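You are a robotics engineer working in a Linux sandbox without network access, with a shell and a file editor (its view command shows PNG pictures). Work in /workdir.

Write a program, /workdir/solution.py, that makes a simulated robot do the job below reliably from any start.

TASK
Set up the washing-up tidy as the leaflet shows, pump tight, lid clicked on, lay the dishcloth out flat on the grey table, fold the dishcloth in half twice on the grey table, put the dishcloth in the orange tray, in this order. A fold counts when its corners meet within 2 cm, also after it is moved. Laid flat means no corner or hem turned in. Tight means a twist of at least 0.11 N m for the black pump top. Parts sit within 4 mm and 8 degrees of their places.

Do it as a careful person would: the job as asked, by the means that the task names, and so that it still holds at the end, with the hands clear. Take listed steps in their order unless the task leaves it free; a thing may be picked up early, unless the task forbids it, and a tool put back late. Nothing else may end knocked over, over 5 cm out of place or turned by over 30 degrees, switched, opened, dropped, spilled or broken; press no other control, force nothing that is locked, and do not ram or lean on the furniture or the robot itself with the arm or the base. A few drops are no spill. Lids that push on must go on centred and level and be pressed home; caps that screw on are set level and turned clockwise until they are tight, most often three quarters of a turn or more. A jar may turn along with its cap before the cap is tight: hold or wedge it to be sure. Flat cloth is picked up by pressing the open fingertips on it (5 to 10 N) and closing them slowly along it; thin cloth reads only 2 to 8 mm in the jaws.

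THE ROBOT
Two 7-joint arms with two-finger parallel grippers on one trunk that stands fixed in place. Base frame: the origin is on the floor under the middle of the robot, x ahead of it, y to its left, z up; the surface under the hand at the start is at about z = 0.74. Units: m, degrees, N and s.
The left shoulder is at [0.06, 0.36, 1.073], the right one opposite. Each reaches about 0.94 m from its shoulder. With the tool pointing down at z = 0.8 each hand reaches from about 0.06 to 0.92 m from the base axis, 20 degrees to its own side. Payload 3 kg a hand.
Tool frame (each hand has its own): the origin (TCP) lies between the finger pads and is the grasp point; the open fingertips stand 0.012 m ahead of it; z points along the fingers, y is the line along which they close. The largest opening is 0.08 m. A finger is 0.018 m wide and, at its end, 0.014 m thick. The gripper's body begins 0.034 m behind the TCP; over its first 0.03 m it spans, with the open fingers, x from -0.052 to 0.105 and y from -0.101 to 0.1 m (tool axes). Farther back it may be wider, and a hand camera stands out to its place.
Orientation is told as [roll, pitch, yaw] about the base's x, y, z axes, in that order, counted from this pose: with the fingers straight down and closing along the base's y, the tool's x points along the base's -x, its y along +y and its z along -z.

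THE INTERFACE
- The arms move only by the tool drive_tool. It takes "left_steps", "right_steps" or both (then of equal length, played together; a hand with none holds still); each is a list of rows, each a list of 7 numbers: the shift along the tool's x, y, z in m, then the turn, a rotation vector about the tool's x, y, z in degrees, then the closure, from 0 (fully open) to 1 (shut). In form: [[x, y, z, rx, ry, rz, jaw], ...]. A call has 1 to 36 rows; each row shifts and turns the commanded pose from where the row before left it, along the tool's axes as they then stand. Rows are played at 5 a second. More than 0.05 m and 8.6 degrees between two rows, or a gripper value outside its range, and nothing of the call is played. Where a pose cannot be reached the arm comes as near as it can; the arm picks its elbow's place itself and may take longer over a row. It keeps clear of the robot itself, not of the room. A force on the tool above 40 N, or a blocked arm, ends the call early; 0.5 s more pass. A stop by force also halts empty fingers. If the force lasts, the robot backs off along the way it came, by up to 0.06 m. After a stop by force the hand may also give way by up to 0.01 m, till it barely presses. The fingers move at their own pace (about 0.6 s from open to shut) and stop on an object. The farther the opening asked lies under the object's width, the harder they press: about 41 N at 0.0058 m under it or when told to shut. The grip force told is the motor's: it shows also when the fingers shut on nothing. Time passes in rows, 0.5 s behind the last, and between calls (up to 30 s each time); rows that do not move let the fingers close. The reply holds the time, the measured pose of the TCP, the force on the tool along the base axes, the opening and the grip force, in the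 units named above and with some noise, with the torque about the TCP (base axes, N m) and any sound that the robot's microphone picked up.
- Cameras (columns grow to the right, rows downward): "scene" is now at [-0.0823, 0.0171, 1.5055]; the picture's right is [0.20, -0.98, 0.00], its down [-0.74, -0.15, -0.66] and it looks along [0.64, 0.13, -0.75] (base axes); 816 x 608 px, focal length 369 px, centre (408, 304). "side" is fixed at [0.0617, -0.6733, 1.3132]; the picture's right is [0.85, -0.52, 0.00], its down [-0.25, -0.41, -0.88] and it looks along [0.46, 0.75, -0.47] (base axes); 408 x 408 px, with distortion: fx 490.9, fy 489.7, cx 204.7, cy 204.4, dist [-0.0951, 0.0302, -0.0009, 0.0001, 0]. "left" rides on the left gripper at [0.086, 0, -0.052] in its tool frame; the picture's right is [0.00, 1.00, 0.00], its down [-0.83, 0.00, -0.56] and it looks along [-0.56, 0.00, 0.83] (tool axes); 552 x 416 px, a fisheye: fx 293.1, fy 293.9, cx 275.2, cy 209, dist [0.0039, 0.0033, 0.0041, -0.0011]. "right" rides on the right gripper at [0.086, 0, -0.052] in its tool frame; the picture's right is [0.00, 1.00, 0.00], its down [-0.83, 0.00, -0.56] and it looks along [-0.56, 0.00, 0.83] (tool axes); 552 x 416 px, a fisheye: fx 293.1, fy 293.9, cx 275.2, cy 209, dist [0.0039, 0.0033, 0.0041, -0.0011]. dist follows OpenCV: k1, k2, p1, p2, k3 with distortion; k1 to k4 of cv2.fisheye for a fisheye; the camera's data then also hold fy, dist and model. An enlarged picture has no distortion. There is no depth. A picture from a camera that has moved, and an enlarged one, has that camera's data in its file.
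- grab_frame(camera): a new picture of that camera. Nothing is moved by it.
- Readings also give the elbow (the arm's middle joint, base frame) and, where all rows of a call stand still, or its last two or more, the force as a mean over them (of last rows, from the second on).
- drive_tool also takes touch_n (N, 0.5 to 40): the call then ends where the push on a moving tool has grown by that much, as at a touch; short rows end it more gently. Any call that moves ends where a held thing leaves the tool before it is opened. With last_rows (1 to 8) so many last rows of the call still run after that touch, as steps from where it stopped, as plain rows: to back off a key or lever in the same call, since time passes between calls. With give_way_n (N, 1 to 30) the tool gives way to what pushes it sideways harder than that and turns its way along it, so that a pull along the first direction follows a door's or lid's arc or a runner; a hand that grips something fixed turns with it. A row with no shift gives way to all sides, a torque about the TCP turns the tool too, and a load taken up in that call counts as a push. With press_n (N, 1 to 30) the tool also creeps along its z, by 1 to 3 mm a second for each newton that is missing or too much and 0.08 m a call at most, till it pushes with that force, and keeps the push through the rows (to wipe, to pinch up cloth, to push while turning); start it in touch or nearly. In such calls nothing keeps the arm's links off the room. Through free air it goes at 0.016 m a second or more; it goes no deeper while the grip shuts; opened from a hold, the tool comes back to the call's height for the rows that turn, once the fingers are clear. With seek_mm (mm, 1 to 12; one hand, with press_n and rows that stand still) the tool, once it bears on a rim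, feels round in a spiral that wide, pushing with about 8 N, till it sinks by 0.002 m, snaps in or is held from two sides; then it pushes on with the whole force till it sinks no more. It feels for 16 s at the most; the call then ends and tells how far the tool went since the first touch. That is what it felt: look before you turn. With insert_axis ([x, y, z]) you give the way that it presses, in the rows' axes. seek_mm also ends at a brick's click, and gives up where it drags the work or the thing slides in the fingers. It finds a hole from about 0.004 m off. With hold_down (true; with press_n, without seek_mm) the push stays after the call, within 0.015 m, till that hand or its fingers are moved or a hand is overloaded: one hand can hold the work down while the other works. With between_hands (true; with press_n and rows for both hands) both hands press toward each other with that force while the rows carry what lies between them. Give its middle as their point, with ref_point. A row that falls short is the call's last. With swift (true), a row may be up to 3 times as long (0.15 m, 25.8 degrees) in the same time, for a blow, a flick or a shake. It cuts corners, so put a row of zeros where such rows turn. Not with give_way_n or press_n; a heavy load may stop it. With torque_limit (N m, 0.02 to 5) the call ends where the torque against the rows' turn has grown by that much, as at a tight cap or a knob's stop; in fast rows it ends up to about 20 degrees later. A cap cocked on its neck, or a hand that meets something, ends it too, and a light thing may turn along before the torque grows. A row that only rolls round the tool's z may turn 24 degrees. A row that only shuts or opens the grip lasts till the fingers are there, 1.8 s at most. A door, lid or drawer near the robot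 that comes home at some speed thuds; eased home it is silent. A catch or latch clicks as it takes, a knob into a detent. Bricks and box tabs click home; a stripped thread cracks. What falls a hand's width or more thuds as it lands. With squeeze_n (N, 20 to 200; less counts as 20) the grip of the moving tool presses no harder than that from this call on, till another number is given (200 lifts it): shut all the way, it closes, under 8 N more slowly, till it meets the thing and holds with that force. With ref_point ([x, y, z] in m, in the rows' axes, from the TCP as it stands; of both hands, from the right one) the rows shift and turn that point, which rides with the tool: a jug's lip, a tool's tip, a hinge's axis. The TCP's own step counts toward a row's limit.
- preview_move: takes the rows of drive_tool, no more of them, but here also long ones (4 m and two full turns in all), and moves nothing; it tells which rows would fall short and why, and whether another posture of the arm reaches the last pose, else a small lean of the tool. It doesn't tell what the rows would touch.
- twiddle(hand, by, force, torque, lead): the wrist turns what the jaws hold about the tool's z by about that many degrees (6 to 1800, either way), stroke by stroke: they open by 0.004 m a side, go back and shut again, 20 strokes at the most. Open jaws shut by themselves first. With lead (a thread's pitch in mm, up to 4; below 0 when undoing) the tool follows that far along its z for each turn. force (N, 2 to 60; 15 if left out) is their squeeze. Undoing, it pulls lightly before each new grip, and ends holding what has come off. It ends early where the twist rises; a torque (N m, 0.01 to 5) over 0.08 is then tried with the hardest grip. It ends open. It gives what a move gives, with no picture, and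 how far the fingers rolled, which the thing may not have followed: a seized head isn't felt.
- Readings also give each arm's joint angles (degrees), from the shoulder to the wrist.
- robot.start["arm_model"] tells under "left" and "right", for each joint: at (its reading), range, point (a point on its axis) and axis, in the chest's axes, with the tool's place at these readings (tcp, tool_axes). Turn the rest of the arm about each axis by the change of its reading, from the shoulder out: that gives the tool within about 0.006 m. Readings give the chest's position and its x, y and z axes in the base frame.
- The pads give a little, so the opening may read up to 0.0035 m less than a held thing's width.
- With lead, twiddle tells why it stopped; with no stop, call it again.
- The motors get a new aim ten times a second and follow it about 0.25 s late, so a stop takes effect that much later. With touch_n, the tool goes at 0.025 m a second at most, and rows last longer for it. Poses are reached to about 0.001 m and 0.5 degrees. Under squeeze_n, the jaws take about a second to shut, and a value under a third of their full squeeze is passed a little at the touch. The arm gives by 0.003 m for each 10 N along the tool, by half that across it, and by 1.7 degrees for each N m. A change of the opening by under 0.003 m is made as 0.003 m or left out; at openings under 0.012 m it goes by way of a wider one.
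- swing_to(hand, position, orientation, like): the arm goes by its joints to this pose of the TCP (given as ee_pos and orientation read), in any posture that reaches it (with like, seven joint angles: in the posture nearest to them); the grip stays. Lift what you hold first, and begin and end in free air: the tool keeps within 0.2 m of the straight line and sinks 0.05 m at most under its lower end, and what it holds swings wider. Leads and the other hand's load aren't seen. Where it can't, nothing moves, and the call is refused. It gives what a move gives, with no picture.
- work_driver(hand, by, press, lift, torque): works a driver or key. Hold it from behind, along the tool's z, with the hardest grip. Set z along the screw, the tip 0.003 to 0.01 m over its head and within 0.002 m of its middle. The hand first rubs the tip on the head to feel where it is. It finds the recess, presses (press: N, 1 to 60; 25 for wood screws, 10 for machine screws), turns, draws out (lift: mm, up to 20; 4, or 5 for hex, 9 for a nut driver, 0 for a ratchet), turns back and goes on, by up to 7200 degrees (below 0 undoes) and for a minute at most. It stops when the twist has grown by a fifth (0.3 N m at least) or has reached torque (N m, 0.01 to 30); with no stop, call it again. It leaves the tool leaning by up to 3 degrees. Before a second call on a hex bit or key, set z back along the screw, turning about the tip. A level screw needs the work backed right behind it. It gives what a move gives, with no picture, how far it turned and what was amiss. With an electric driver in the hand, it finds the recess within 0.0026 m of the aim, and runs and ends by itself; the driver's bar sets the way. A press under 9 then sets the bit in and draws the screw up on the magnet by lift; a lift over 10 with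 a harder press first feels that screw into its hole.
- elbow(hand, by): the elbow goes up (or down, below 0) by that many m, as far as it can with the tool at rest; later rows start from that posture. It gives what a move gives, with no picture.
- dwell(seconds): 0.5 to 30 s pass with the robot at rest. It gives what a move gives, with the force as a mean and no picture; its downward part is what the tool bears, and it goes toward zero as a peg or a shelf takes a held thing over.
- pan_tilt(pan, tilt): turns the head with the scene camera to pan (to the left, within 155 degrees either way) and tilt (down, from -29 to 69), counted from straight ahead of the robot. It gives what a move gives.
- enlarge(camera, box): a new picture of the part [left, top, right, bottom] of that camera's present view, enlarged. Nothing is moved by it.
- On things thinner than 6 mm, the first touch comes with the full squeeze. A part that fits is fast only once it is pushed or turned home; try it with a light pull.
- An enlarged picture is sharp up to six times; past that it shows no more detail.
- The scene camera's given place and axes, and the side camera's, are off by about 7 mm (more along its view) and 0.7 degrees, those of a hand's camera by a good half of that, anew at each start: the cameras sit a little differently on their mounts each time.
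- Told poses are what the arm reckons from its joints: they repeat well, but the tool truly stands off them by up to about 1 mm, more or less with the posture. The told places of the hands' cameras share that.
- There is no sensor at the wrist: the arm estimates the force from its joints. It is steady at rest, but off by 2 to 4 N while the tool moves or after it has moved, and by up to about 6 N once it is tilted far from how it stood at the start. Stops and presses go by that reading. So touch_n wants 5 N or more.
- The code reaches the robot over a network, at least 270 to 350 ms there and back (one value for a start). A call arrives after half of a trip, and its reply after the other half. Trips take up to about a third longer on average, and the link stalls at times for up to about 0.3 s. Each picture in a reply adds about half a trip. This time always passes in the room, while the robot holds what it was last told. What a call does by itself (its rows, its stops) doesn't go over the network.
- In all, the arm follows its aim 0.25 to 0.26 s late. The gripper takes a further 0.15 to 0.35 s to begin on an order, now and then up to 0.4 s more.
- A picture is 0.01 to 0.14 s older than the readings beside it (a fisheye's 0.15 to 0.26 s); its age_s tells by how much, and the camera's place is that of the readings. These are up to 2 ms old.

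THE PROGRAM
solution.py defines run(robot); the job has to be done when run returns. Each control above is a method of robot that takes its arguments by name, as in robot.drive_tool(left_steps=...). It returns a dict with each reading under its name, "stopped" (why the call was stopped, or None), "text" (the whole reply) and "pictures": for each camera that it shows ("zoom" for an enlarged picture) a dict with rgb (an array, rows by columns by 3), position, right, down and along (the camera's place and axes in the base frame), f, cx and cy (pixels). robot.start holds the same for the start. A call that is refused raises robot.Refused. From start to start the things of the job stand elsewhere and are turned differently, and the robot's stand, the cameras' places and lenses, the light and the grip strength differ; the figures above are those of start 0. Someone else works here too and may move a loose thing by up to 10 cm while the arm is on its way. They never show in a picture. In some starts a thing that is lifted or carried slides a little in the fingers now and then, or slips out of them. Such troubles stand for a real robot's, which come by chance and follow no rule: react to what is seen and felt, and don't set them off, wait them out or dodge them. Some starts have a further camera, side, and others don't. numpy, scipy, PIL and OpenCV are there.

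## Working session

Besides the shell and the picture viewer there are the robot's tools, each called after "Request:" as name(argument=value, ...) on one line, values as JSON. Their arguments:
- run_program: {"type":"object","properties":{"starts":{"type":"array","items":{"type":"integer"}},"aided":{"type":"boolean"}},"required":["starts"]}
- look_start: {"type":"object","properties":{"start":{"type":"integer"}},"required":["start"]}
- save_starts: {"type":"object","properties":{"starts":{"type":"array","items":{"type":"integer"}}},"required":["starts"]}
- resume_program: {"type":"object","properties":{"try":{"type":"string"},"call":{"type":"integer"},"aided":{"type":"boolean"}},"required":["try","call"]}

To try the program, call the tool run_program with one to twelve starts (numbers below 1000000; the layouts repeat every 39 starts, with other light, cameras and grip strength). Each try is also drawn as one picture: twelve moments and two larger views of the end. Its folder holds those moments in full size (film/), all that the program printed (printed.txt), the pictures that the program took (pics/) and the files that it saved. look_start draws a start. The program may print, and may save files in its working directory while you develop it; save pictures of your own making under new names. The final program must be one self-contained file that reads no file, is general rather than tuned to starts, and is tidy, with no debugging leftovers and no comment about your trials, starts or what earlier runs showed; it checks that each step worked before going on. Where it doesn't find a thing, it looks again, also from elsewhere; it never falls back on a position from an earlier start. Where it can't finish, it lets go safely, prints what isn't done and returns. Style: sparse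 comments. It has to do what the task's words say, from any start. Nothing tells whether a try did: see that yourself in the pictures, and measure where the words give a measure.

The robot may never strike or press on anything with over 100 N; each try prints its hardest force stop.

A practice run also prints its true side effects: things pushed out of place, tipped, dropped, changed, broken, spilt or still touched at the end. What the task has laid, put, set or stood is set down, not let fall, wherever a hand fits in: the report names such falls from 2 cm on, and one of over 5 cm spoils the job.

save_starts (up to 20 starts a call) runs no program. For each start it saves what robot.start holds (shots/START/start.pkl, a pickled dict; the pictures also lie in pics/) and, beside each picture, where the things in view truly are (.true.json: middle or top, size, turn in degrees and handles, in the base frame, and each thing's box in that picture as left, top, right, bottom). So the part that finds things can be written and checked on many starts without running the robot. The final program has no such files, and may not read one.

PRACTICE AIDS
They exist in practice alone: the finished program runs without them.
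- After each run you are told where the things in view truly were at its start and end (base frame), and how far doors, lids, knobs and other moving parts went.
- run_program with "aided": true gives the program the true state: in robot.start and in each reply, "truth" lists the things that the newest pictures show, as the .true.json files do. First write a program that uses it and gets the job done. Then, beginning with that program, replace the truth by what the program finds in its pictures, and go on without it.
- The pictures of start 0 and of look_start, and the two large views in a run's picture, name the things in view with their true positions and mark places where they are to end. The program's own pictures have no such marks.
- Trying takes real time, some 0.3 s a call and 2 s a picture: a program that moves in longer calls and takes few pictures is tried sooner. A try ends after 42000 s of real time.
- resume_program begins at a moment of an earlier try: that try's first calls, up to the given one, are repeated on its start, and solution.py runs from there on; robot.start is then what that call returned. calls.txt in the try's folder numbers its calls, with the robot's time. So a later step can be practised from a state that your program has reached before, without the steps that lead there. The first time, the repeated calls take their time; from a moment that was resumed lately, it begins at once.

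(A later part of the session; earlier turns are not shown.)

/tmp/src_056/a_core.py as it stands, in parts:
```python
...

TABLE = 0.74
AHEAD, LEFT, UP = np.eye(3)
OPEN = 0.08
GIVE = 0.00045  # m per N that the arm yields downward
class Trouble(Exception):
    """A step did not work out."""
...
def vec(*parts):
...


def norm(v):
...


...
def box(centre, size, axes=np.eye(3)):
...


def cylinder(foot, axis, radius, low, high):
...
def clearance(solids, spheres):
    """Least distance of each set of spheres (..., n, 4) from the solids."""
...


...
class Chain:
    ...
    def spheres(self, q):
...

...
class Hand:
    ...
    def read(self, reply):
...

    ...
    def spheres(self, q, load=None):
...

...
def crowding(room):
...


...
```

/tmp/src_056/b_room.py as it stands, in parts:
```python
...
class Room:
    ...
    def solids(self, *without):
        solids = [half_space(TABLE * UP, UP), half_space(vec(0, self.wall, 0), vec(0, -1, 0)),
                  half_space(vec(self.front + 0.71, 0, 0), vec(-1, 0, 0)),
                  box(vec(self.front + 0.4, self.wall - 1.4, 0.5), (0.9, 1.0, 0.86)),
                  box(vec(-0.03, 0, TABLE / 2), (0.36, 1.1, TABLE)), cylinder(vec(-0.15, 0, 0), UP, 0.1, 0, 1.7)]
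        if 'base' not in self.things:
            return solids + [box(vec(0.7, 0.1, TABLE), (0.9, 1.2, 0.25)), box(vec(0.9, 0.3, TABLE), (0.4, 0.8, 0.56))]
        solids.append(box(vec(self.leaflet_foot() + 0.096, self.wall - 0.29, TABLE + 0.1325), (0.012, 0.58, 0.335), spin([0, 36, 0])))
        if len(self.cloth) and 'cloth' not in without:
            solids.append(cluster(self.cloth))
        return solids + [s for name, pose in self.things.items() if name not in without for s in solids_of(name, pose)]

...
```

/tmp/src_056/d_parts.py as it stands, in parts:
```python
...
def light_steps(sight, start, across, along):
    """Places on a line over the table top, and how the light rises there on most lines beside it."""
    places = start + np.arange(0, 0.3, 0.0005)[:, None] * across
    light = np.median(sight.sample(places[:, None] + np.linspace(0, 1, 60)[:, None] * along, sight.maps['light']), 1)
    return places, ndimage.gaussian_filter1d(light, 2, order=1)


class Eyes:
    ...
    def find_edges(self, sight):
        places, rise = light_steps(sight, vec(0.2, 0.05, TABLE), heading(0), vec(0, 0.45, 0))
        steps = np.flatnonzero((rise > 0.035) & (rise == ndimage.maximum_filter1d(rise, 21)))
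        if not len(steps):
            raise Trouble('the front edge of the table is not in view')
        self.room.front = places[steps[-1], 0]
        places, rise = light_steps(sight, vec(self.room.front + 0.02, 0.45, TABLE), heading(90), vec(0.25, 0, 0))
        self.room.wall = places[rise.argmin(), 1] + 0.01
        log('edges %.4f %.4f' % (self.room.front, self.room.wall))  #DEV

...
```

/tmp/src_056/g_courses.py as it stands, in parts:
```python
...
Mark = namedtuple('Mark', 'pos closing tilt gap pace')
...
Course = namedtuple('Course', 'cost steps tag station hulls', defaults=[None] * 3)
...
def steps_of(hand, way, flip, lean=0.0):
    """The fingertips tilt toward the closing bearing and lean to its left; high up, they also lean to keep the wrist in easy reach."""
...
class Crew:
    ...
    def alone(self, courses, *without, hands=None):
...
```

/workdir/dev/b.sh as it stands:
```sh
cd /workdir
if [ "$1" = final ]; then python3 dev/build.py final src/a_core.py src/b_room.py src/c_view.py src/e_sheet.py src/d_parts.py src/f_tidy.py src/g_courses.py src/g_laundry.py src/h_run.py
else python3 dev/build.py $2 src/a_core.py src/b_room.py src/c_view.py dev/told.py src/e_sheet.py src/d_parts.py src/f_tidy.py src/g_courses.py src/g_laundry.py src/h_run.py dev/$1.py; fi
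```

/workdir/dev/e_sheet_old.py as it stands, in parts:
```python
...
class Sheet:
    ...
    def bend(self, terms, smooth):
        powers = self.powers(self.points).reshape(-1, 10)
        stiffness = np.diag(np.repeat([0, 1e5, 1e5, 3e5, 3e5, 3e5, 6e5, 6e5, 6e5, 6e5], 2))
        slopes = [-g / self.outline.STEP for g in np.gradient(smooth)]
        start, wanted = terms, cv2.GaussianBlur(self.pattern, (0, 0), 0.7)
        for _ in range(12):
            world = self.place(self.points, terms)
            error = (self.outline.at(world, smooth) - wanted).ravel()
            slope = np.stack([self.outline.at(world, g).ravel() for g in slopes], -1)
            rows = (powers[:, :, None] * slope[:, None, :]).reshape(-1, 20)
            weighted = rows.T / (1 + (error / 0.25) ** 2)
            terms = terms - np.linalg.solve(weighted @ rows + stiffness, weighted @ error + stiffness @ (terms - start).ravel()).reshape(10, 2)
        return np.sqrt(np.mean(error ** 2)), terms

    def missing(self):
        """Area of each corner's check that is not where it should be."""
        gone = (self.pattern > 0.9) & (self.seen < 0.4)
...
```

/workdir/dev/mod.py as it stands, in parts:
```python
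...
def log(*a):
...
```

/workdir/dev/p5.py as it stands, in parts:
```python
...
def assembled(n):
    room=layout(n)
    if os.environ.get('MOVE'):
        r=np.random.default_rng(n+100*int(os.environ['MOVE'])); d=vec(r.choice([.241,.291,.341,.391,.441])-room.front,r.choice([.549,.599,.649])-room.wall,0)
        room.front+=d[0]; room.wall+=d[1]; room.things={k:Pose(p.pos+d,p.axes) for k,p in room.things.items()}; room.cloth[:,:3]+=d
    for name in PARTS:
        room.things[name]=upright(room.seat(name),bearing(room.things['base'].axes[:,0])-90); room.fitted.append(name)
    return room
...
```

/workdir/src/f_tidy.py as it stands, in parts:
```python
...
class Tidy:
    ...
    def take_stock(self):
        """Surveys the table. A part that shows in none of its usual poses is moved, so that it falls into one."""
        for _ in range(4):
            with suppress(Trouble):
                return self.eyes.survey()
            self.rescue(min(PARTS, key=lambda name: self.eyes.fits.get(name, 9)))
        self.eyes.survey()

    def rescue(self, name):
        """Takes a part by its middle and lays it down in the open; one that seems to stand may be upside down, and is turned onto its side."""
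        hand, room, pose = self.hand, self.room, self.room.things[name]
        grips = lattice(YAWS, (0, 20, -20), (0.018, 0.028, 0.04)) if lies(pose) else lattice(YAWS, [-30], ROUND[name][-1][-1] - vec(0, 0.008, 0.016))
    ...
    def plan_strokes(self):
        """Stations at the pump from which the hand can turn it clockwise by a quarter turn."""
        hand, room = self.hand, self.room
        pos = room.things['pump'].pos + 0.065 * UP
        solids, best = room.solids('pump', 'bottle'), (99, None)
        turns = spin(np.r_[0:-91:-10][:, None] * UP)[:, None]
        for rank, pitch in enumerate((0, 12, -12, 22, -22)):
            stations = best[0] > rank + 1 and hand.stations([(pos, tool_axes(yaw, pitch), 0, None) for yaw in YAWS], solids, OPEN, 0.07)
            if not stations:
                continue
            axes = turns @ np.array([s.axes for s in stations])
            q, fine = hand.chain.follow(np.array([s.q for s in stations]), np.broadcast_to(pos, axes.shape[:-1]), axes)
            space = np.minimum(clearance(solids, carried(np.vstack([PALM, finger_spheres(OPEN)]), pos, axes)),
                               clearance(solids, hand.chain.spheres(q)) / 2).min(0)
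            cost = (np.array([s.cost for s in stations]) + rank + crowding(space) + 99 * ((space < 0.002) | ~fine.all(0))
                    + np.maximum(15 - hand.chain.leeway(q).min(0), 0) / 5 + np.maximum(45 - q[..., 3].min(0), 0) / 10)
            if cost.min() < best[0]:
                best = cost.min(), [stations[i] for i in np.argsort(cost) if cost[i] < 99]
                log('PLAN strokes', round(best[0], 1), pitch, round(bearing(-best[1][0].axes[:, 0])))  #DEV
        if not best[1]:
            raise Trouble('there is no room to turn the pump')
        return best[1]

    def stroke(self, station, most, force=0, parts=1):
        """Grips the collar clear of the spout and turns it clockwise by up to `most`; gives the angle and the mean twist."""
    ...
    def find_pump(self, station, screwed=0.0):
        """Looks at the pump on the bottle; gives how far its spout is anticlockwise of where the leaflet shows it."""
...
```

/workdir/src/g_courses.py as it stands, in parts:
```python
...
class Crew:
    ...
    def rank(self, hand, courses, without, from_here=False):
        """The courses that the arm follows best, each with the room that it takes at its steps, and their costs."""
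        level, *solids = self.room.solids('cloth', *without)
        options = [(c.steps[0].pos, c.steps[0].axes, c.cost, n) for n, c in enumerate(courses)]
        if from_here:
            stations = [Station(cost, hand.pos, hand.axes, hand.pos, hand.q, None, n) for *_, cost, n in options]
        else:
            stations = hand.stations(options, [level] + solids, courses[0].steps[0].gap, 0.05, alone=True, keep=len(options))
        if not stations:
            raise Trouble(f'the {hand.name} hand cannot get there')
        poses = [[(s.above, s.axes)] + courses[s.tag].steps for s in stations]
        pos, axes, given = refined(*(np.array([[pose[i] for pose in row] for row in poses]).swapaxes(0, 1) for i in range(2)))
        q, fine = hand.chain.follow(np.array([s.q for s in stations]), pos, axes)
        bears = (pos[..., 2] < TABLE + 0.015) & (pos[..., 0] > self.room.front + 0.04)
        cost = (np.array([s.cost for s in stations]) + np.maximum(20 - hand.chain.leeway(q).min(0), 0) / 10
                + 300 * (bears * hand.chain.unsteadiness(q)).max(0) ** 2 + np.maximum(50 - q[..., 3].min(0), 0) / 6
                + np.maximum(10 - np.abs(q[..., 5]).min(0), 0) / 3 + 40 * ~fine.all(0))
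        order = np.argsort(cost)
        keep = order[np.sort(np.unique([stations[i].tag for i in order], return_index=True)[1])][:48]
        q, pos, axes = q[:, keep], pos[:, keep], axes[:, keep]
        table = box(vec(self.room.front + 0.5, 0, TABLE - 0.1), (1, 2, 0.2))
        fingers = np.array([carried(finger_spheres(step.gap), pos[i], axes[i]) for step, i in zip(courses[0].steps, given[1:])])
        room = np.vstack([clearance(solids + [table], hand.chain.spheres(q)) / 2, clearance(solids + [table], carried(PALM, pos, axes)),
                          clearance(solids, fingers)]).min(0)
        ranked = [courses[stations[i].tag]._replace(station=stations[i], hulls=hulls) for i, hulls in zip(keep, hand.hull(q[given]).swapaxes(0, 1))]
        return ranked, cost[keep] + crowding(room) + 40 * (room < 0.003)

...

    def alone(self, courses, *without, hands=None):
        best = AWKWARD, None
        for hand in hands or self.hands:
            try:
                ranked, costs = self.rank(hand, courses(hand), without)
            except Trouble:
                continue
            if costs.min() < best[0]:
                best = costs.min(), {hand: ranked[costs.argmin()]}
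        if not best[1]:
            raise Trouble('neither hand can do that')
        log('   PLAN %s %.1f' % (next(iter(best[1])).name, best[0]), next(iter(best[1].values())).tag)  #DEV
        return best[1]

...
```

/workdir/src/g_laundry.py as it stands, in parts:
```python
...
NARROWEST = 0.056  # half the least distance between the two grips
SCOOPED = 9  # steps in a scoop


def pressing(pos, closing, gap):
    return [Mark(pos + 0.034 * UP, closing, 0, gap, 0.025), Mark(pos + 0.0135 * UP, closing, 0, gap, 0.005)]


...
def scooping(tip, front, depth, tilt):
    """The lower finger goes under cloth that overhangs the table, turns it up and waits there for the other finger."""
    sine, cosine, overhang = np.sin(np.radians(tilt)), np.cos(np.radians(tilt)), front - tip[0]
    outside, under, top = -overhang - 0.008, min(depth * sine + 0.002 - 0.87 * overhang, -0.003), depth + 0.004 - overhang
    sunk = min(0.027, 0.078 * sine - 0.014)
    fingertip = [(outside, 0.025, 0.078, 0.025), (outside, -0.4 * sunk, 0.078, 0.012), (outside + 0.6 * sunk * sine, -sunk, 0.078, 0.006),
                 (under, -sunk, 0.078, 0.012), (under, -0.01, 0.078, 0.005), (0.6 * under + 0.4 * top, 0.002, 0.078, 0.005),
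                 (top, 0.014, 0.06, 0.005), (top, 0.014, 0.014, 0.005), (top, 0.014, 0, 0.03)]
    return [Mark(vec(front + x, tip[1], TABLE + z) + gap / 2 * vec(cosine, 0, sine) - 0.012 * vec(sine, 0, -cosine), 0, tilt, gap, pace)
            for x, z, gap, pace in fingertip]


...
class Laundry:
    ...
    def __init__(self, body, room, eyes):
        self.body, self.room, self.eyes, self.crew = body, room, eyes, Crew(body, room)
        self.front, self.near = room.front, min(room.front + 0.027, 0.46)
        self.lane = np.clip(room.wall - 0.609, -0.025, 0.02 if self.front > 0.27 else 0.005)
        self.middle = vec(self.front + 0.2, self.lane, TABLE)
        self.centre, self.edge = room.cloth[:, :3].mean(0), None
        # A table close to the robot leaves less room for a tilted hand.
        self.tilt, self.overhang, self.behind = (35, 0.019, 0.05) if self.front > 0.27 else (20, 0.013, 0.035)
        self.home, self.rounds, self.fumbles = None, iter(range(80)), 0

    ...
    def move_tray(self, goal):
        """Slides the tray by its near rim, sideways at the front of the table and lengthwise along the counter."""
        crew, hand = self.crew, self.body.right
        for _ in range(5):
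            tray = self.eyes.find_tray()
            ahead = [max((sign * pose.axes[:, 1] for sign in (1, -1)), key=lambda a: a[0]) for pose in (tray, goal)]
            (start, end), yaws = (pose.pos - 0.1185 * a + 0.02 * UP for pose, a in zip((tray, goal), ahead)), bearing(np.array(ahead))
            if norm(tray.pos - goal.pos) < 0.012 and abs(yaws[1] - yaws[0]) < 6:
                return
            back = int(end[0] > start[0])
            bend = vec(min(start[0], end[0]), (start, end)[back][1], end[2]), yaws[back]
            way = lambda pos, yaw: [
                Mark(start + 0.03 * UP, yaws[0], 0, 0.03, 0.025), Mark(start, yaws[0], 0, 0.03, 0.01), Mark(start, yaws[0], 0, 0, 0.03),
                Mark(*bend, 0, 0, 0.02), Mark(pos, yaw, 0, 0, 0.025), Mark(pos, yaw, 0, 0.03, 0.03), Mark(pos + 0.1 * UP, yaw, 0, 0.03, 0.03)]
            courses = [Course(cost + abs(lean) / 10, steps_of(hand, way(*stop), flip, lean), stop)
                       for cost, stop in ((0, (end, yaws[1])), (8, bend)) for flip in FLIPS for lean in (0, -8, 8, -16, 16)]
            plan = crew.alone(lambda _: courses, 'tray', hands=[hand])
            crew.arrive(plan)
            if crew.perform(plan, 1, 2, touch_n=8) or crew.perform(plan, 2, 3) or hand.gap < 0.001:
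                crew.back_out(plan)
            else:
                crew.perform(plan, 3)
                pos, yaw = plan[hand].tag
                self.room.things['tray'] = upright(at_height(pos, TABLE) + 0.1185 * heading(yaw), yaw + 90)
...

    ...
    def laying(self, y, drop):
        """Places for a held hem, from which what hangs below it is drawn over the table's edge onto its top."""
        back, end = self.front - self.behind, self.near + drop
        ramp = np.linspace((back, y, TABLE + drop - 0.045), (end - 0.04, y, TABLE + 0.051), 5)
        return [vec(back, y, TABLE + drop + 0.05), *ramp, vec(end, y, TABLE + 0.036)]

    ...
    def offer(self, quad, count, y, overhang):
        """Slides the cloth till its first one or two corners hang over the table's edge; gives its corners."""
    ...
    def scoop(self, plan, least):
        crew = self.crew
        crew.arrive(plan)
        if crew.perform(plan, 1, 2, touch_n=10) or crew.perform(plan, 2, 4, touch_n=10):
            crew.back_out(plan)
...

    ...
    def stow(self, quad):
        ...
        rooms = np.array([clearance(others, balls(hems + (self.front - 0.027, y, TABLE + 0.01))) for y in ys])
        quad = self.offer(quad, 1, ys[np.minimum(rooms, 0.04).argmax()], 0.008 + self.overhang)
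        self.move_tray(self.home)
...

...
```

```bash
cd /workdir; python3 - <<'E'
def sub(p,*pairs):
    s=open(p).read()
    for a,b in zip(pairs[::2],pairs[1::2]):
        assert s.count(a)==1,(p,a,s.count(a)); s=s.replace(a,b)
    open(p,'w').write(s)
sub('src/a_core.py',"TABLE = 0.74\n","TABLE = 0.74\nSTAND = 0.16  # front edge of the robot's stand, which is as high as the table\n")
sub('src/b_room.py',"""                  box(vec(self.front + 0.4, self.wall - 1.4, 0.5), (0.9, 1.0, 0.86)),
                  box(vec(-0.03, 0, TABLE / 2), (0.36, 1.1, TABLE)), cylinder(vec(-0.15, 0, 0), UP, 0.1, 0, 1.7)]""",
"""                  box(vec(self.front + 0.4, self.wall - 1.4, 0.5), (0.9, 1.0, 0.86)), cylinder(vec(-0.15, 0, 0), UP, 0.1, 0, 1.7)]""")
sub('src/g_courses.py',"""        table = box(vec(self.room.front + 0.5, 0, TABLE - 0.1), (1, 2, 0.2))
""","""        tops = [box(vec(x, 0, TABLE - 0.1), (1, 2, 0.2)) for x in (self.room.front + 0.5, STAND - 0.5)]
""","clearance(solids + [table], hand.chain.spheres(q)) / 2, clearance(solids + [table], carried","clearance(solids + tops, hand.chain.spheres(q)) / 2, clearance(solids + tops, carried")
sub('src/d_parts.py',"np.arange(0, 0.3, 0.0005)[:, None] * across","np.arange(0, 0.34, 0.0005)[:, None] * across",
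"light_steps(sight, vec(0.2, 0.05, TABLE)","light_steps(sight, vec(STAND + 0.015, 0.05, TABLE)",
"vec(self.room.front + 0.02, 0.45, TABLE)","vec(self.room.front + 0.02, 0.42, TABLE)")
sub('src/g_laundry.py',"""    return [Mark(vec(front + x, tip[1], TABLE + z) + gap / 2 * vec(cosine, 0, sine) - 0.012 * vec(sine, 0, -cosine), 0, tilt, gap, pace)
            for x, z, gap, pace in fingertip]""",
"""    clear_of_stand = lambda x, z: vec(max(front + x, STAND + 0.016 + max(-1.3 * z, 0) * sine), tip[1], TABLE + z)
    return [Mark(clear_of_stand(x, z) + gap / 2 * vec(cosine, 0, sine) - 0.012 * vec(sine, 0, -cosine), 0, tilt, gap, pace)
            for x, z, gap, pace in fingertip]""",
"""        # A table close to the robot leaves less room for a tilted hand.
        self.tilt, self.overhang, self.behind = (35, 0.019, 0.05) if self.front > 0.27 else (20, 0.013, 0.035)
""","""        self.slot = min((slot for slot in SLOTS if slot.width < self.front - STAND), key=lambda slot: -slot.width)
""",
"SCOOPED = 9  # steps in a scoop\n","""SCOOPED = 9  # steps in a scoop
# What a gap of at least this width between stand and table allows: the hand's tilt, the overhang of a hem and of a corner,
# and how far behind and below the table's edge the cloth may hang.
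Slot = namedtuple('Slot', 'width tilt hem corner behind below')
SLOTS = [Slot(0.11, 35, 0.019, 0.027, 0.05, 0.07), Slot(0.06, 20, 0.013, 0.021, 0.035, 0.07), Slot(0, 20, 0.011, 0.015, 0.035, 0)]
""",
"back, end = self.front - self.behind, self.near + drop","back, end = self.front - self.slot.behind, self.near + drop",
"(back, y, TABLE + drop - 0.045)","(back, y, TABLE + drop + 0.025 - self.slot.below)",
"self.offer(quad, 1, ys[np.minimum(rooms, 0.04).argmax()], 0.008 + self.overhang)","self.offer(quad, 1, ys[np.minimum(rooms, 0.04).argmax()], self.slot.corner)",
"""        crew, hand = self.crew, self.body.right
        for _ in range(5):""","""        crew = self.crew
        for _ in range(6):""",
"""            courses = [Course(cost + abs(lean) / 10, steps_of(hand, way(*stop), flip, lean), stop)
                       for cost, stop in ((0, (end, yaws[1])), (8, bend)) for flip in FLIPS for lean in (0, -8, 8, -16, 16)]
            plan = crew.alone(lambda _: courses, 'tray', hands=[hand])
""","""            stops = [(0, (end, yaws[1]))] + [(8, stop) for stop in (bend, ((bend[0] + end) / 2, yaws[back])) if norm(stop[0] - start) > 0.03]
            courses = lambda hand: [Course(cost + abs(lean) / 10 + 2 * hand.side + 2, steps_of(hand, way(*stop), flip, lean), stop)
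                                    for cost, stop in stops for flip in FLIPS for lean in (0, -8, 8, -16, 16)]
            plan = crew.alone(courses, 'tray')
            hand = next(iter(plan))
""")
s=open('src/g_laundry.py').read().replace('self.tilt','self.slot.tilt').replace('self.overhang','self.slot.hem'); open('src/g_laundry.py','w').write(s)
sub('src/g_courses.py',"def alone(self, courses, *without, hands=None):","def alone(self, courses, *without):","for hand in hands or self.hands:","for hand in self.hands:")
sub('src/f_tidy.py',"""        for _ in range(4):
            rest = self.find_pump(station, 0.004)
            log('   spout off %.0f' % rest)  #DEV
            if abs(rest) < 5:
                break
            rest = rest % 360 - 14 * (rest % 360 > 40)
            while rest > 1.5:
                rest -= self.stroke(station, rest)[0]
""","""        for _ in range(12):
            rest = self.find_pump(station, 0.004)
            log('   spout off %.0f' % rest)  #DEV
            if abs(rest) < 4.5:
                return
            # The spout is brought up to its place from one side, since turning back would loosen the pump.
            rest = rest % 360 - np.interp(rest % 360, (8, 20, 60), (1, 5, 16))
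            while rest > 1.5:
                rest -= self.stroke(station, rest)[0]
        raise Trouble('the spout does not point the way the leaflet shows')
""",
"""            cost = (np.array([s.cost for s in stations]) + rank + crowding(space) + 99 * ((space < 0.002) | ~fine.all(0))
                    + np.maximum""","""            cost = (np.array([s.cost for s in stations]) + rank + crowding(space) + 99 * ((space < 0.002) | ~fine.all(0))
                    + self.random.uniform(0, self.failures, len(stations))
                    + np.maximum""")
E
sh dev/b.sh r_mix mod; cd dev; sed -i 's/\[.241,.291,.341,.391,.441\]/[.191,.241,.291,.341,.391,.441]/' p5.py; timeout 550 python3 p5.py 20 8 22 27 2>&1 | cut -c1-900
```

```text
20 0.19 0.55 0.33 t 38 cpu 4 left 7.0 (array([ 0.6225,-0.24  , 0.76  ]),(-1.2722218725854067e-14)) | T | left 0.6 (-180,(0.066)) | both 94.0 (-90,(25,14),25) (90,(-17,-6),25) apart -0.085 | both 94.8 (-90,(25,14),25) (90,(-17,-17),25) apart -0.086 | both 105.7 (-90,(17,6),25) (90,(9,9),12) apart 0.034 | !!! the hands cannot reach the hem together
20 0.19 0.55 0.275 t 38 cpu 3 left 7.0 (array([ 0.6225,-0.24  , 0.76  ]),(-1.2722218725854067e-14)) | T | left 0.6 (-180,(0.038)) | both 101.2 (90,(-9,-20),12) (90,(-25,-14),25) apart 0.033 | both 97.7 (-90,(9,-2),25) (90,(-25,-14),12) apart 0.016 | both 111.8 (-90,(25,25),25) (-90,(0,11),25) apart 0.053 | !!! the hands cannot reach the hem together
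8 0.24 0.60 0.33 t 305 cpu 9 T | left 0.4 (-180,(0.066)) | both 14.6 (-90,(9,-2),0) (90,(-9,2),12) apart 0.010 |    inset 40 | M | F | left 0.3 (-150,(0.074)) | both 11.8 (-90,(0,-11),25) (90,(0,11),25) apart 0.020 |    inset 40 | F | both 11.6 (-90,(-9,-9),25) (90,(0,11),25) apart 0.008 |    inset 27 | S
8 0.24 0.60 0.275 t 137 cpu 3 T | left 0.4 (-180,(0.038)) | both 12.1 (-90,(9,-2),25) (90,(-9,2),25) apart 0.027 |    inset 40 | M | W | both 9.4 60 0 apart 0.087 | !!! end
22 0.39 0.55 0.33 t 307 cpu 10 T | left 0.3 (-60,(0.087)) | both 7.8 (-90,(9,-2),0) (90,(0,11),12) apart 0.026 |    inset 40 | M | F | left 0.2 (-120,(0.089)) | both 3.3 (-90,(0,-11),25) (90,(0,0),25) apart 0.063 |    inset 40 | F | both 5.7 (-90,(-9,-9),25) (90,(0,11),25) apart 0.008 |    inset 27 | S
22 0.39 0.55 0.275 t 136 cpu 3 T | left 0.3 (-60,(0.059)) | both 4.6 (-90,(9,-2),25) (90,(-9,2),25) apart 0.031 |    inset 40 | M | W | both 0.6 150 -60 apart 0.084 | !!! end
27 0.29 0.55 0.33 t 304 cpu 11 right 4.6 (array([ 0.7225,-0.24  , 0.76  ]),(-1.2722218725854067e-14)) | T | right 0.3 (0,(0.066)) | both 50.4 (-90,(17,6),0) (90,(-25,-14),25) apart -0.085 | both 12.0 (-90,(9,-2),0) (90,(-9,2),12) apart 0.009 |    inset 33 | M | F | right 0.3 (-30,(0.074)) | both 7.5 (-90,(0,-11),25) (90,(0,11),25) apart 0.036 |    inset 40 | F | both 7.8 (-90,(-9,-9),25) (90,(0,11),25) apart 0.008 |    inset 27 | S
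27 0.29 0.55 0.275 t 145 cpu 4 right 4.6 (array([ 0.7225,-0.24  , 0.76  ]),(-1.2722218725854067e-14)) | T | right 0.3 (0,(0.038)) | both 9.2 (-90,(17,6),12) (90,(-9,2),25) apart 0.025 |    inset 40 | M | W | both 46.6 -180 0 apart 0.078 | both 6.6 0 30 apart 0.019 | !!! end
```

```bash
cd /workdir; ls; wc -l src/*; cat dev/q2.py; cat dev/p5.py
```

```text
dev
pics
runs
shots
solution.py
src
start0
   467 src/a_core.py
    77 src/b_room.py
    70 src/c_view.py
   451 src/d_parts.py
   154 src/e_sheet.py
   443 src/f_tidy.py
   153 src/g_courses.py
   505 src/g_laundry.py
    18 src/h_run.py
  2338 total
from p5 import *
mod.trace=lambda *a:None
_rank=Crew.rank
def rank(self,hand,courses,without,from_here=False):
    ranked,costs=_rank(self,hand,courses,without,from_here)
    for i in np.argsort(costs)[:int(os.environ.get('K',2))]:
        c=ranked[i]; s=c.station
        poses=[(s.above,s.axes)]+c.steps
        pos,axes,given=refined(*(np.array([[p[k]] for p in poses]) for k in range(2)))
        q,fine=hand.chain.follow(s.q[None],pos,axes); q,pos,axes=q[:,0],pos[:,0],axes[:,0]
        level,*solids=self.room.solids('cloth',*without); table=box(vec(self.room.front+0.5,0,TABLE-0.1),(1,2,0.2))
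        fingers=np.array([carried(finger_spheres(st.gap),pos[k],axes[k]) for st,k in zip(c.steps,given[1:])])
        f=lambda sp,S:'%.0f(s%d@%d)'%min((1000*clearance([x],sp).min(),n,clearance([x],sp).argmin()) for n,x in enumerate(S))
        print('    ',hand.name,'cost %.1f own %.1f st %.1f'%(costs[i],c.cost,s.cost),c.tag if len(str(c.tag))<40 else '', 'bad',np.flatnonzero(~fine[:,0])[:4],'of',len(q),'leeway %.0f j%d'%(hand.chain.leeway(q).min(),1+np.minimum(q-hand.chain.low,hand.chain.high-q).min(0).argmin()),
              'q6 %.0f'%np.abs(q[:,5]).min(),'uns %.2f'%hand.chain.unsteadiness(q).max(),'arm',f(hand.chain.spheres(q),solids+[table]),'palm',f(carried(PALM,pos,axes),solids+[table]),'fing',f(fingers,solids))
    return ranked,costs
Crew.rank=rank
n=int(sys.argv[1]); f=F3(n); body=Body(f); room=assembled(n); eyes=E(body,room); job=L(body,room,eyes)
print(room.front,room.wall,job.lane,room.things['tray'].pos)
job.home=eyes.find_tray(); parked=upright((min(job.front+0.55,0.94),room.wall-0.789,TABLE),90)
def T(label,fn,*a):
    print('--',label)
    try: return fn(*a)
    except Trouble as e: print('!!!',e)
T('tray',job.move_tray,parked); room.things['tray']=parked
length,width=CLOTH[::-1]
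eyes.q=rect(room.front,job.lane,length,width,3); job.centre=job.middle
T('turn',job.turn_over,job.look()); quad=eyes.q=rect(room.front,job.lane,length,width)
T('smooth',job.smooth,job.look().quad(),(2,1),(3,0))
for k in range(2):
    eyes.q=quad; T('fold',job.fold,quad); quad=eyes.q; near,far=quad[:2],quad[:1:-1]; quad=np.roll(np.vstack([(near+far)/2,quad[2:]]),1,0)
eyes.q=quad; T('stow',job.stow,quad)
"""Planning of the cloth steps on the saved layouts, with an ideal cloth."""
from p1 import *
class F3(Fake):
    def reply(s):
        r=Fake.reply(s)
        for n in ('left','right'):
            if s.gap[n]<0.001: r[n+'_finger_gap']=0.004
        return r
class Seen:
    def __init__(s,q): s.q=q; s.centre=q.mean(0); s.edge=np.linspace(q,np.roll(q,1,0),60).reshape(-1,3); s.share=1
    def quad(s):
        q=s.q[np.argsort(bearing(s.q-s.q.mean(0)))]; return np.roll(q,-(np.roll(q,-1,0)-q)[:,1].argmin(),0).copy()
    def near_side(s): return np.array([0,sides_of(s.quad())[0]])
class E(Eyes):
    def look(s,wide=False): return None
    def find_tray(s):
        s.visit(s.room.things['tray'].pos,0.5,(0,10,20,30,40,50),-45+np.array([0,15,-15,30,-30])); return s.room.things['tray']
    def find_cloth(s,centre):
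        s.visit(centre,0.47,(0,10,20,30)); q=s.q
        s.room.cloth=balls(np.linspace(np.linspace(q[0],q[1],8),np.linspace(q[3],q[2],8),8).reshape(-1,3)+.011*UP,.02); return Seen(q)
class L(Laundry):
    def slide(s,start,end,turn=0.0,gap=0.07):
        Laundry.slide(s,start,end,turn,gap); s.eyes.q=end-0.003*unit(end-start)+(s.eyes.q-start)@spin(turn*UP).T
def assembled(n):
    room=layout(n)
    if os.environ.get('MOVE'):
        r=np.random.default_rng(n+100*int(os.environ['MOVE'])); d=vec(r.choice([.191,.241,.291,.341,.391,.441])-room.front,r.choice([.549,.599,.649])-room.wall,0)
        room.front+=d[0]; room.wall+=d[1]; room.things={k:Pose(p.pos+d,p.axes) for k,p in room.things.items()}; room.cloth[:,:3]+=d
    for name in PARTS:
        room.things[name]=upright(room.seat(name),bearing(room.things['base'].axes[:,0])-90); room.fitted.append(name)
    return room
def rect(front,y,length,width,yaw=0):
    return vec(front+.027+length/2,y,TABLE)+np.array([(-1,1,0),(-1,-1,0),(1,-1,0),(1,1,0)])*(length/2,width/2,0)@spin(yaw*UP).T
if __name__=='__main__':
  mod.trace=lambda *a:None
  out=[]
  mod.log=lambda *a: out.append(' '.join(map(str,a)).replace('   PLAN ','').replace('np.float64','').replace(', ',',')) if 'inset' in str(a[0]) or 'PARKED' in str(a[0]) or 'PLAN' in str(a[0]) and ('both' in a[0] or float(a[0].split()[-1])>4 or len(a)>1 and type(a[1]) is tuple and np.ndim(a[1][0])==0 and a[1][1]>0) else None
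  for n in map(int,sys.argv[1:]):
   for length,width in (CLOTH[::-1],CLOTH):
    f=F3(n); body=Body(f); room=assembled(n); eyes=E(body,room); job=L(body,room,eyes); t0=time.process_time(); out.clear()
    try:
        job.home=eyes.find_tray()
        job.move_tray(upright((min(job.front+0.55,0.94),room.wall-0.789,TABLE),90))
        eyes.q=rect(room.front,job.lane,length,width,3); job.centre=job.middle
        out.append('T'); job.turn_over(job.look()); quad=eyes.q=rect(room.front,job.lane,length,width)
        out.append('M'); job.smooth(job.look().quad(),(2,1),(3,0))
        if length<.3:
            out.append("W"); job.swivel(job.look().quad()); raise Trouble("end")
        for step in (job.fold,job.fold,job.stow):
            out.append(step.__name__[0].upper()); eyes.q=step(quad); quad=np.roll(job.check_shape(eyes.q),1,0)
    except Trouble as e: out.append('!!! %s'%e)
    print(n,'%.2f %.2f'%(room.front,room.wall),length,'t %.0f cpu %.0f'%(f.t,time.process_time()-t0),' | '.join(out),flush=True)
```

```bash
cd /workdir; cat src/g_courses.py
```

```text
# ---------------------------------------------------------------- courses for one hand or both

# A way is a list of marks; the jaws close along the bearing `closing`, and `pace` is the length of a row.
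Mark = namedtuple('Mark', 'pos closing tilt gap pace')
Step = namedtuple('Step', 'pos axes gap pace')
Course = namedtuple('Course', 'cost steps tag station hulls', defaults=[None] * 3)
AWKWARD = 19


def steps_of(hand, way, flip, lean=0.0):
    """The fingertips tilt toward the closing bearing and lean to its left; high up, they also lean to keep the wrist in easy reach."""
    pos, closing, tilt, gap, pace = (np.array(column, float) for column in zip(*way))
    ahead, height = heading(closing), pos[:, 2] - TABLE
    axes = spin(tilt[:, None] * np.cross(ahead, UP)) @ spin((lean * ahead.T).T) @ spin((closing + flip)[:, None] * UP) @ tool_axes(0)
    wrist = pos - 0.207 * axes[..., 2] - hand.chain.points[0]
    far = np.clip(norm(wrist) - 0.755, 0, 0.1) * np.clip((height - 0.05) / 0.05, 0, 1)
    near = np.clip(0.28 - wrist[:, 0], 0, 0.11) * np.clip((height - 0.08) / 0.12, 0, 1)
    ease = far[:, None] * unit(np.cross(wrist, UP)) + near[:, None] * LEFT
    return list(map(Step, pos, spin(300 * ease * (gap == 0)[:, None]) @ axes, gap, pace))


def refined(pos, axes):
    """Paths (first index) with poses put in so that no step is long, and where the given poses now are."""
    more, given = [(pos[0], axes[0])], [0]
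    for i in range(len(pos) - 1):
        shift, turn = pos[i + 1] - pos[i], spin_of(axes[i + 1] @ np.swapaxes(axes[i], -1, -2))
        count = int(np.ceil(max(norm(shift).max() / 0.05, norm(turn).max() / 12) - 0.001))
        more += [(pos[i] + n / count * shift, spin(n / count * turn) @ axes[i]) for n in range(1, count + 1)]
        given.append(len(more) - 1)
    return *map(np.array, zip(*more)), np.array(given)


class Crew:
    """Chooses among courses and plays them. A plan gives a course for each hand that takes part."""

    def __init__(self, body, room):
        self.body, self.room, self.hands = body, room, (body.left, body.right)

    def rank(self, hand, courses, without, from_here=False):
        """The courses that the arm follows best, each with the room that it takes at its steps, and their costs."""
        level, *solids = self.room.solids('cloth', *without)
        options = [(c.steps[0].pos, c.steps[0].axes, c.cost, n) for n, c in enumerate(courses)]
        if from_here:
            stations = [Station(cost, hand.pos, hand.axes, hand.pos, hand.q, None, n) for *_, cost, n in options]
        else:
            stations = hand.stations(options, [level] + solids, courses[0].steps[0].gap, 0.05, alone=True, keep=len(options))
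        if not stations:
            raise Trouble(f'the {hand.name} hand cannot get there')
        poses = [[(s.above, s.axes)] + courses[s.tag].steps for s in stations]
        pos, axes, given = refined(*(np.array([[pose[i] for pose in row] for row in poses]).swapaxes(0, 1) for i in range(2)))
        q, fine = hand.chain.follow(np.array([s.q for s in stations]), pos, axes)
        bears = (pos[..., 2] < TABLE + 0.015) & (pos[..., 0] > self.room.front + 0.04)
        cost = (np.array([s.cost for s in stations]) + np.maximum(20 - hand.chain.leeway(q).min(0), 0) / 10
                + 300 * (bears * hand.chain.unsteadiness(q)).max(0) ** 2 + np.maximum(50 - q[..., 3].min(0), 0) / 6
                + np.maximum(10 - np.abs(q[..., 5]).min(0), 0) / 3 + 40 * ~fine.all(0))
        order = np.argsort(cost)
        keep = order[np.sort(np.unique([stations[i].tag for i in order], return_index=True)[1])][:48]
        q, pos, axes = q[:, keep], pos[:, keep], axes[:, keep]
        tops = [box(vec(x, 0, TABLE - 0.1), (1, 2, 0.2)) for x in (self.room.front + 0.5, STAND - 0.5)]
        fingers = np.array([carried(finger_spheres(step.gap), pos[i], axes[i]) for step, i in zip(courses[0].steps, given[1:])])
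        room = np.vstack([clearance(solids + tops, hand.chain.spheres(q)) / 2, clearance(solids + tops, carried(PALM, pos, axes)),
                          clearance(solids, fingers)]).min(0)
        ranked = [courses[stations[i].tag]._replace(station=stations[i], hulls=hulls) for i, hulls in zip(keep, hand.hull(q[given]).swapaxes(0, 1))]
        return ranked, cost[keep] + crowding(room) + 40 * (room < 0.003)

    def together(self, courses, from_here=False):
        """The cheapest plan for both hands, from a function that lists a hand's courses."""
        (lefts, left_costs), (rights, right_costs) = (self.rank(hand, courses(hand), (), from_here) for hand in self.hands)
        right_hulls = np.array([course.hulls for course in rights])
        apart = np.array([separation(course.hulls, right_hulls).min(1) for course in lefts])
        costs = left_costs[:, None] + right_costs + crowding(apart / 2) + 40 * (apart < 0.004)
        i, j = np.unravel_index(costs.argmin(), costs.shape)
        log('   PLAN both %.1f' % costs[i, j], lefts[i].tag, rights[j].tag, 'apart %.3f' % apart[i, j])  #DEV
        if costs[i, j] > AWKWARD:
            raise Trouble('the hands cannot do that together')
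        return dict(zip(self.hands, (lefts[i], rights[j])))

    def alone(self, courses, *without):
        best = AWKWARD, None
        for hand in self.hands:
            try:
                ranked, costs = self.rank(hand, courses(hand), without)
            except Trouble:
                continue
            if costs.min() < best[0]:
                best = costs.min(), {hand: ranked[costs.argmin()]}
        if not best[1]:
            raise Trouble('neither hand can do that')
        log('   PLAN %s %.1f' % (next(iter(best[1])).name, best[0]), next(iter(best[1].values())).tag)  #DEV
        return best[1]

    def arrive(self, plan):
        """The hands come one after the other, a little wide of their places, and then to their first steps."""
        self.body.play({hand: [(*hand.aim, 1 - course.steps[0].gap / OPEN)] for hand, course in plan.items()})
        middle, hands = np.mean([course.station.pos for course in plan.values()], 0), list(plan)[::-1]
        hands[0].other.park(self.room.solids(), [cluster(plan[hands[0]].hulls.reshape(-1, 4))] if len(plan) == 1 else [])
        for hand in hands:
            station = plan[hand].station
            places = station.above + np.array([0.04, 0.08, 0.12, 0.16])[:, None] * (unit(at_height(station.pos - middle, 0)) + UP / 2)
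            postures, fine = hand.chain.follow(station.q, places, [station.axes] * len(places))
            fine &= clearance(self.room.solids(), hand.hull(postures)) > 0.01
            hand.swing([station._replace(above=p, q=q) for p, q in zip(places[fine], postures[fine])] + [station], self.room.solids())
        self.play({hand: [c.steps[0]._replace(pos=c.station.above), c.steps[0]] for hand, c in plan.items()})

    def play(self, steps, **options):
        """Gives whether a touch has ended the steps; where the cloth slips out or a step is out of reach, they go on."""
        paths = {hand: [(*hand.aim, hand.jaw)] for hand in steps}
        for goals in zip(*steps.values()):
            goals = dict(zip(steps, goals))
            count = max(max(len(hand.path(goal.pos, goal.axes, goal.pace, 8.0, start=paths[hand][-1])),
                            abs(OPEN * (1 - paths[hand][-1][2]) - goal.gap) / (2 * goal.pace)) for hand, goal in goals.items())
            for hand, goal in goals.items():
                poses = hand.path(goal.pos, goal.axes, 1, 180, round(count), paths[hand][-1])
                jaws = np.linspace(paths[hand][-1][2], 1 - goal.gap / OPEN, len(poses) + 1)[1:]
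                paths[hand] += [(pos, axes, jaw) for (pos, axes, _), jaw in zip(poses, jaws)]
        stopped = self.body.play({hand: path[1:] for hand, path in paths.items()}, **options)['stopped'] or ''
        if 'left the tool' in stopped or 'out of reach' in stopped:
            log('   SLIP' if 'left the' in stopped else '   SHORT')  #DEV
            for hand in steps:
                hand.jaw = 1.0 if 'left the tool' in stopped else hand.jaw
            done = 1 + np.argmin([norm(step.pos - hand.pos) + 10 * abs(step.gap - OPEN * (1 - hand.jaw)) for step in steps[hand]])
            return done < len(steps[hand]) and self.play({hand: rest[done:] for hand, rest in steps.items()}, **options)
        if stopped and 'touch_n' not in options:
            raise Trouble('a hand was stopped: ' + stopped)
        return bool(stopped)

    def perform(self, plan, first, last=None, **options):
        return self.play({hand: course.steps[first:last] for hand, course in plan.items()}, **options)

    def bear(self, plan, force, last):
        """Goes down to the second step till each hand bears with about that force, and on to the last step at that height."""
        rest = {hand: hand.force[2] for hand in plan}
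        sinks = {hand: 0.7 * GIVE * force - 0.009 * norm(hand.axes[:2, 2]) for hand in plan}
        lowered = lambda hand, steps: [step._replace(pos=step.pos - sinks[hand] * UP) for step in steps]
        for _ in range(4):
            self.play({hand: lowered(hand, course.steps[1:2] * 2) for hand, course in plan.items()})
            missing = {hand: force - (hand.force[2] - rest[hand] + (hand.pos[2] - hand.aim.pos[2]) / GIVE) / 2 for hand in plan}
            if max(map(abs, missing.values())) < 0.3 * force + 0.5:
                break
            sinks = {hand: sinks[hand] + GIVE * missing[hand] for hand in plan}
        self.play({hand: lowered(hand, course.steps[2:last]) for hand, course in plan.items()})

    def check_grip(self, plan, least, most):
        """Backs out unless the jaws of each hand are between these openings."""
        if any(hand.gap > most for hand in plan):
            self.body.play({hand: hand.path(count=3) for hand in plan})
        log('   HELD', [hand.gap for hand in plan])  #DEV
        if not all(least < hand.gap < most for hand in plan):
            self.back_out(plan)
            raise Trouble('the grip has missed')

    def back_out(self, plan):
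        self.play({hand: [c.steps[0]._replace(pos=pos) for pos in (hand.pos, c.steps[0].pos, c.station.above)] for hand, c in plan.items()})
```

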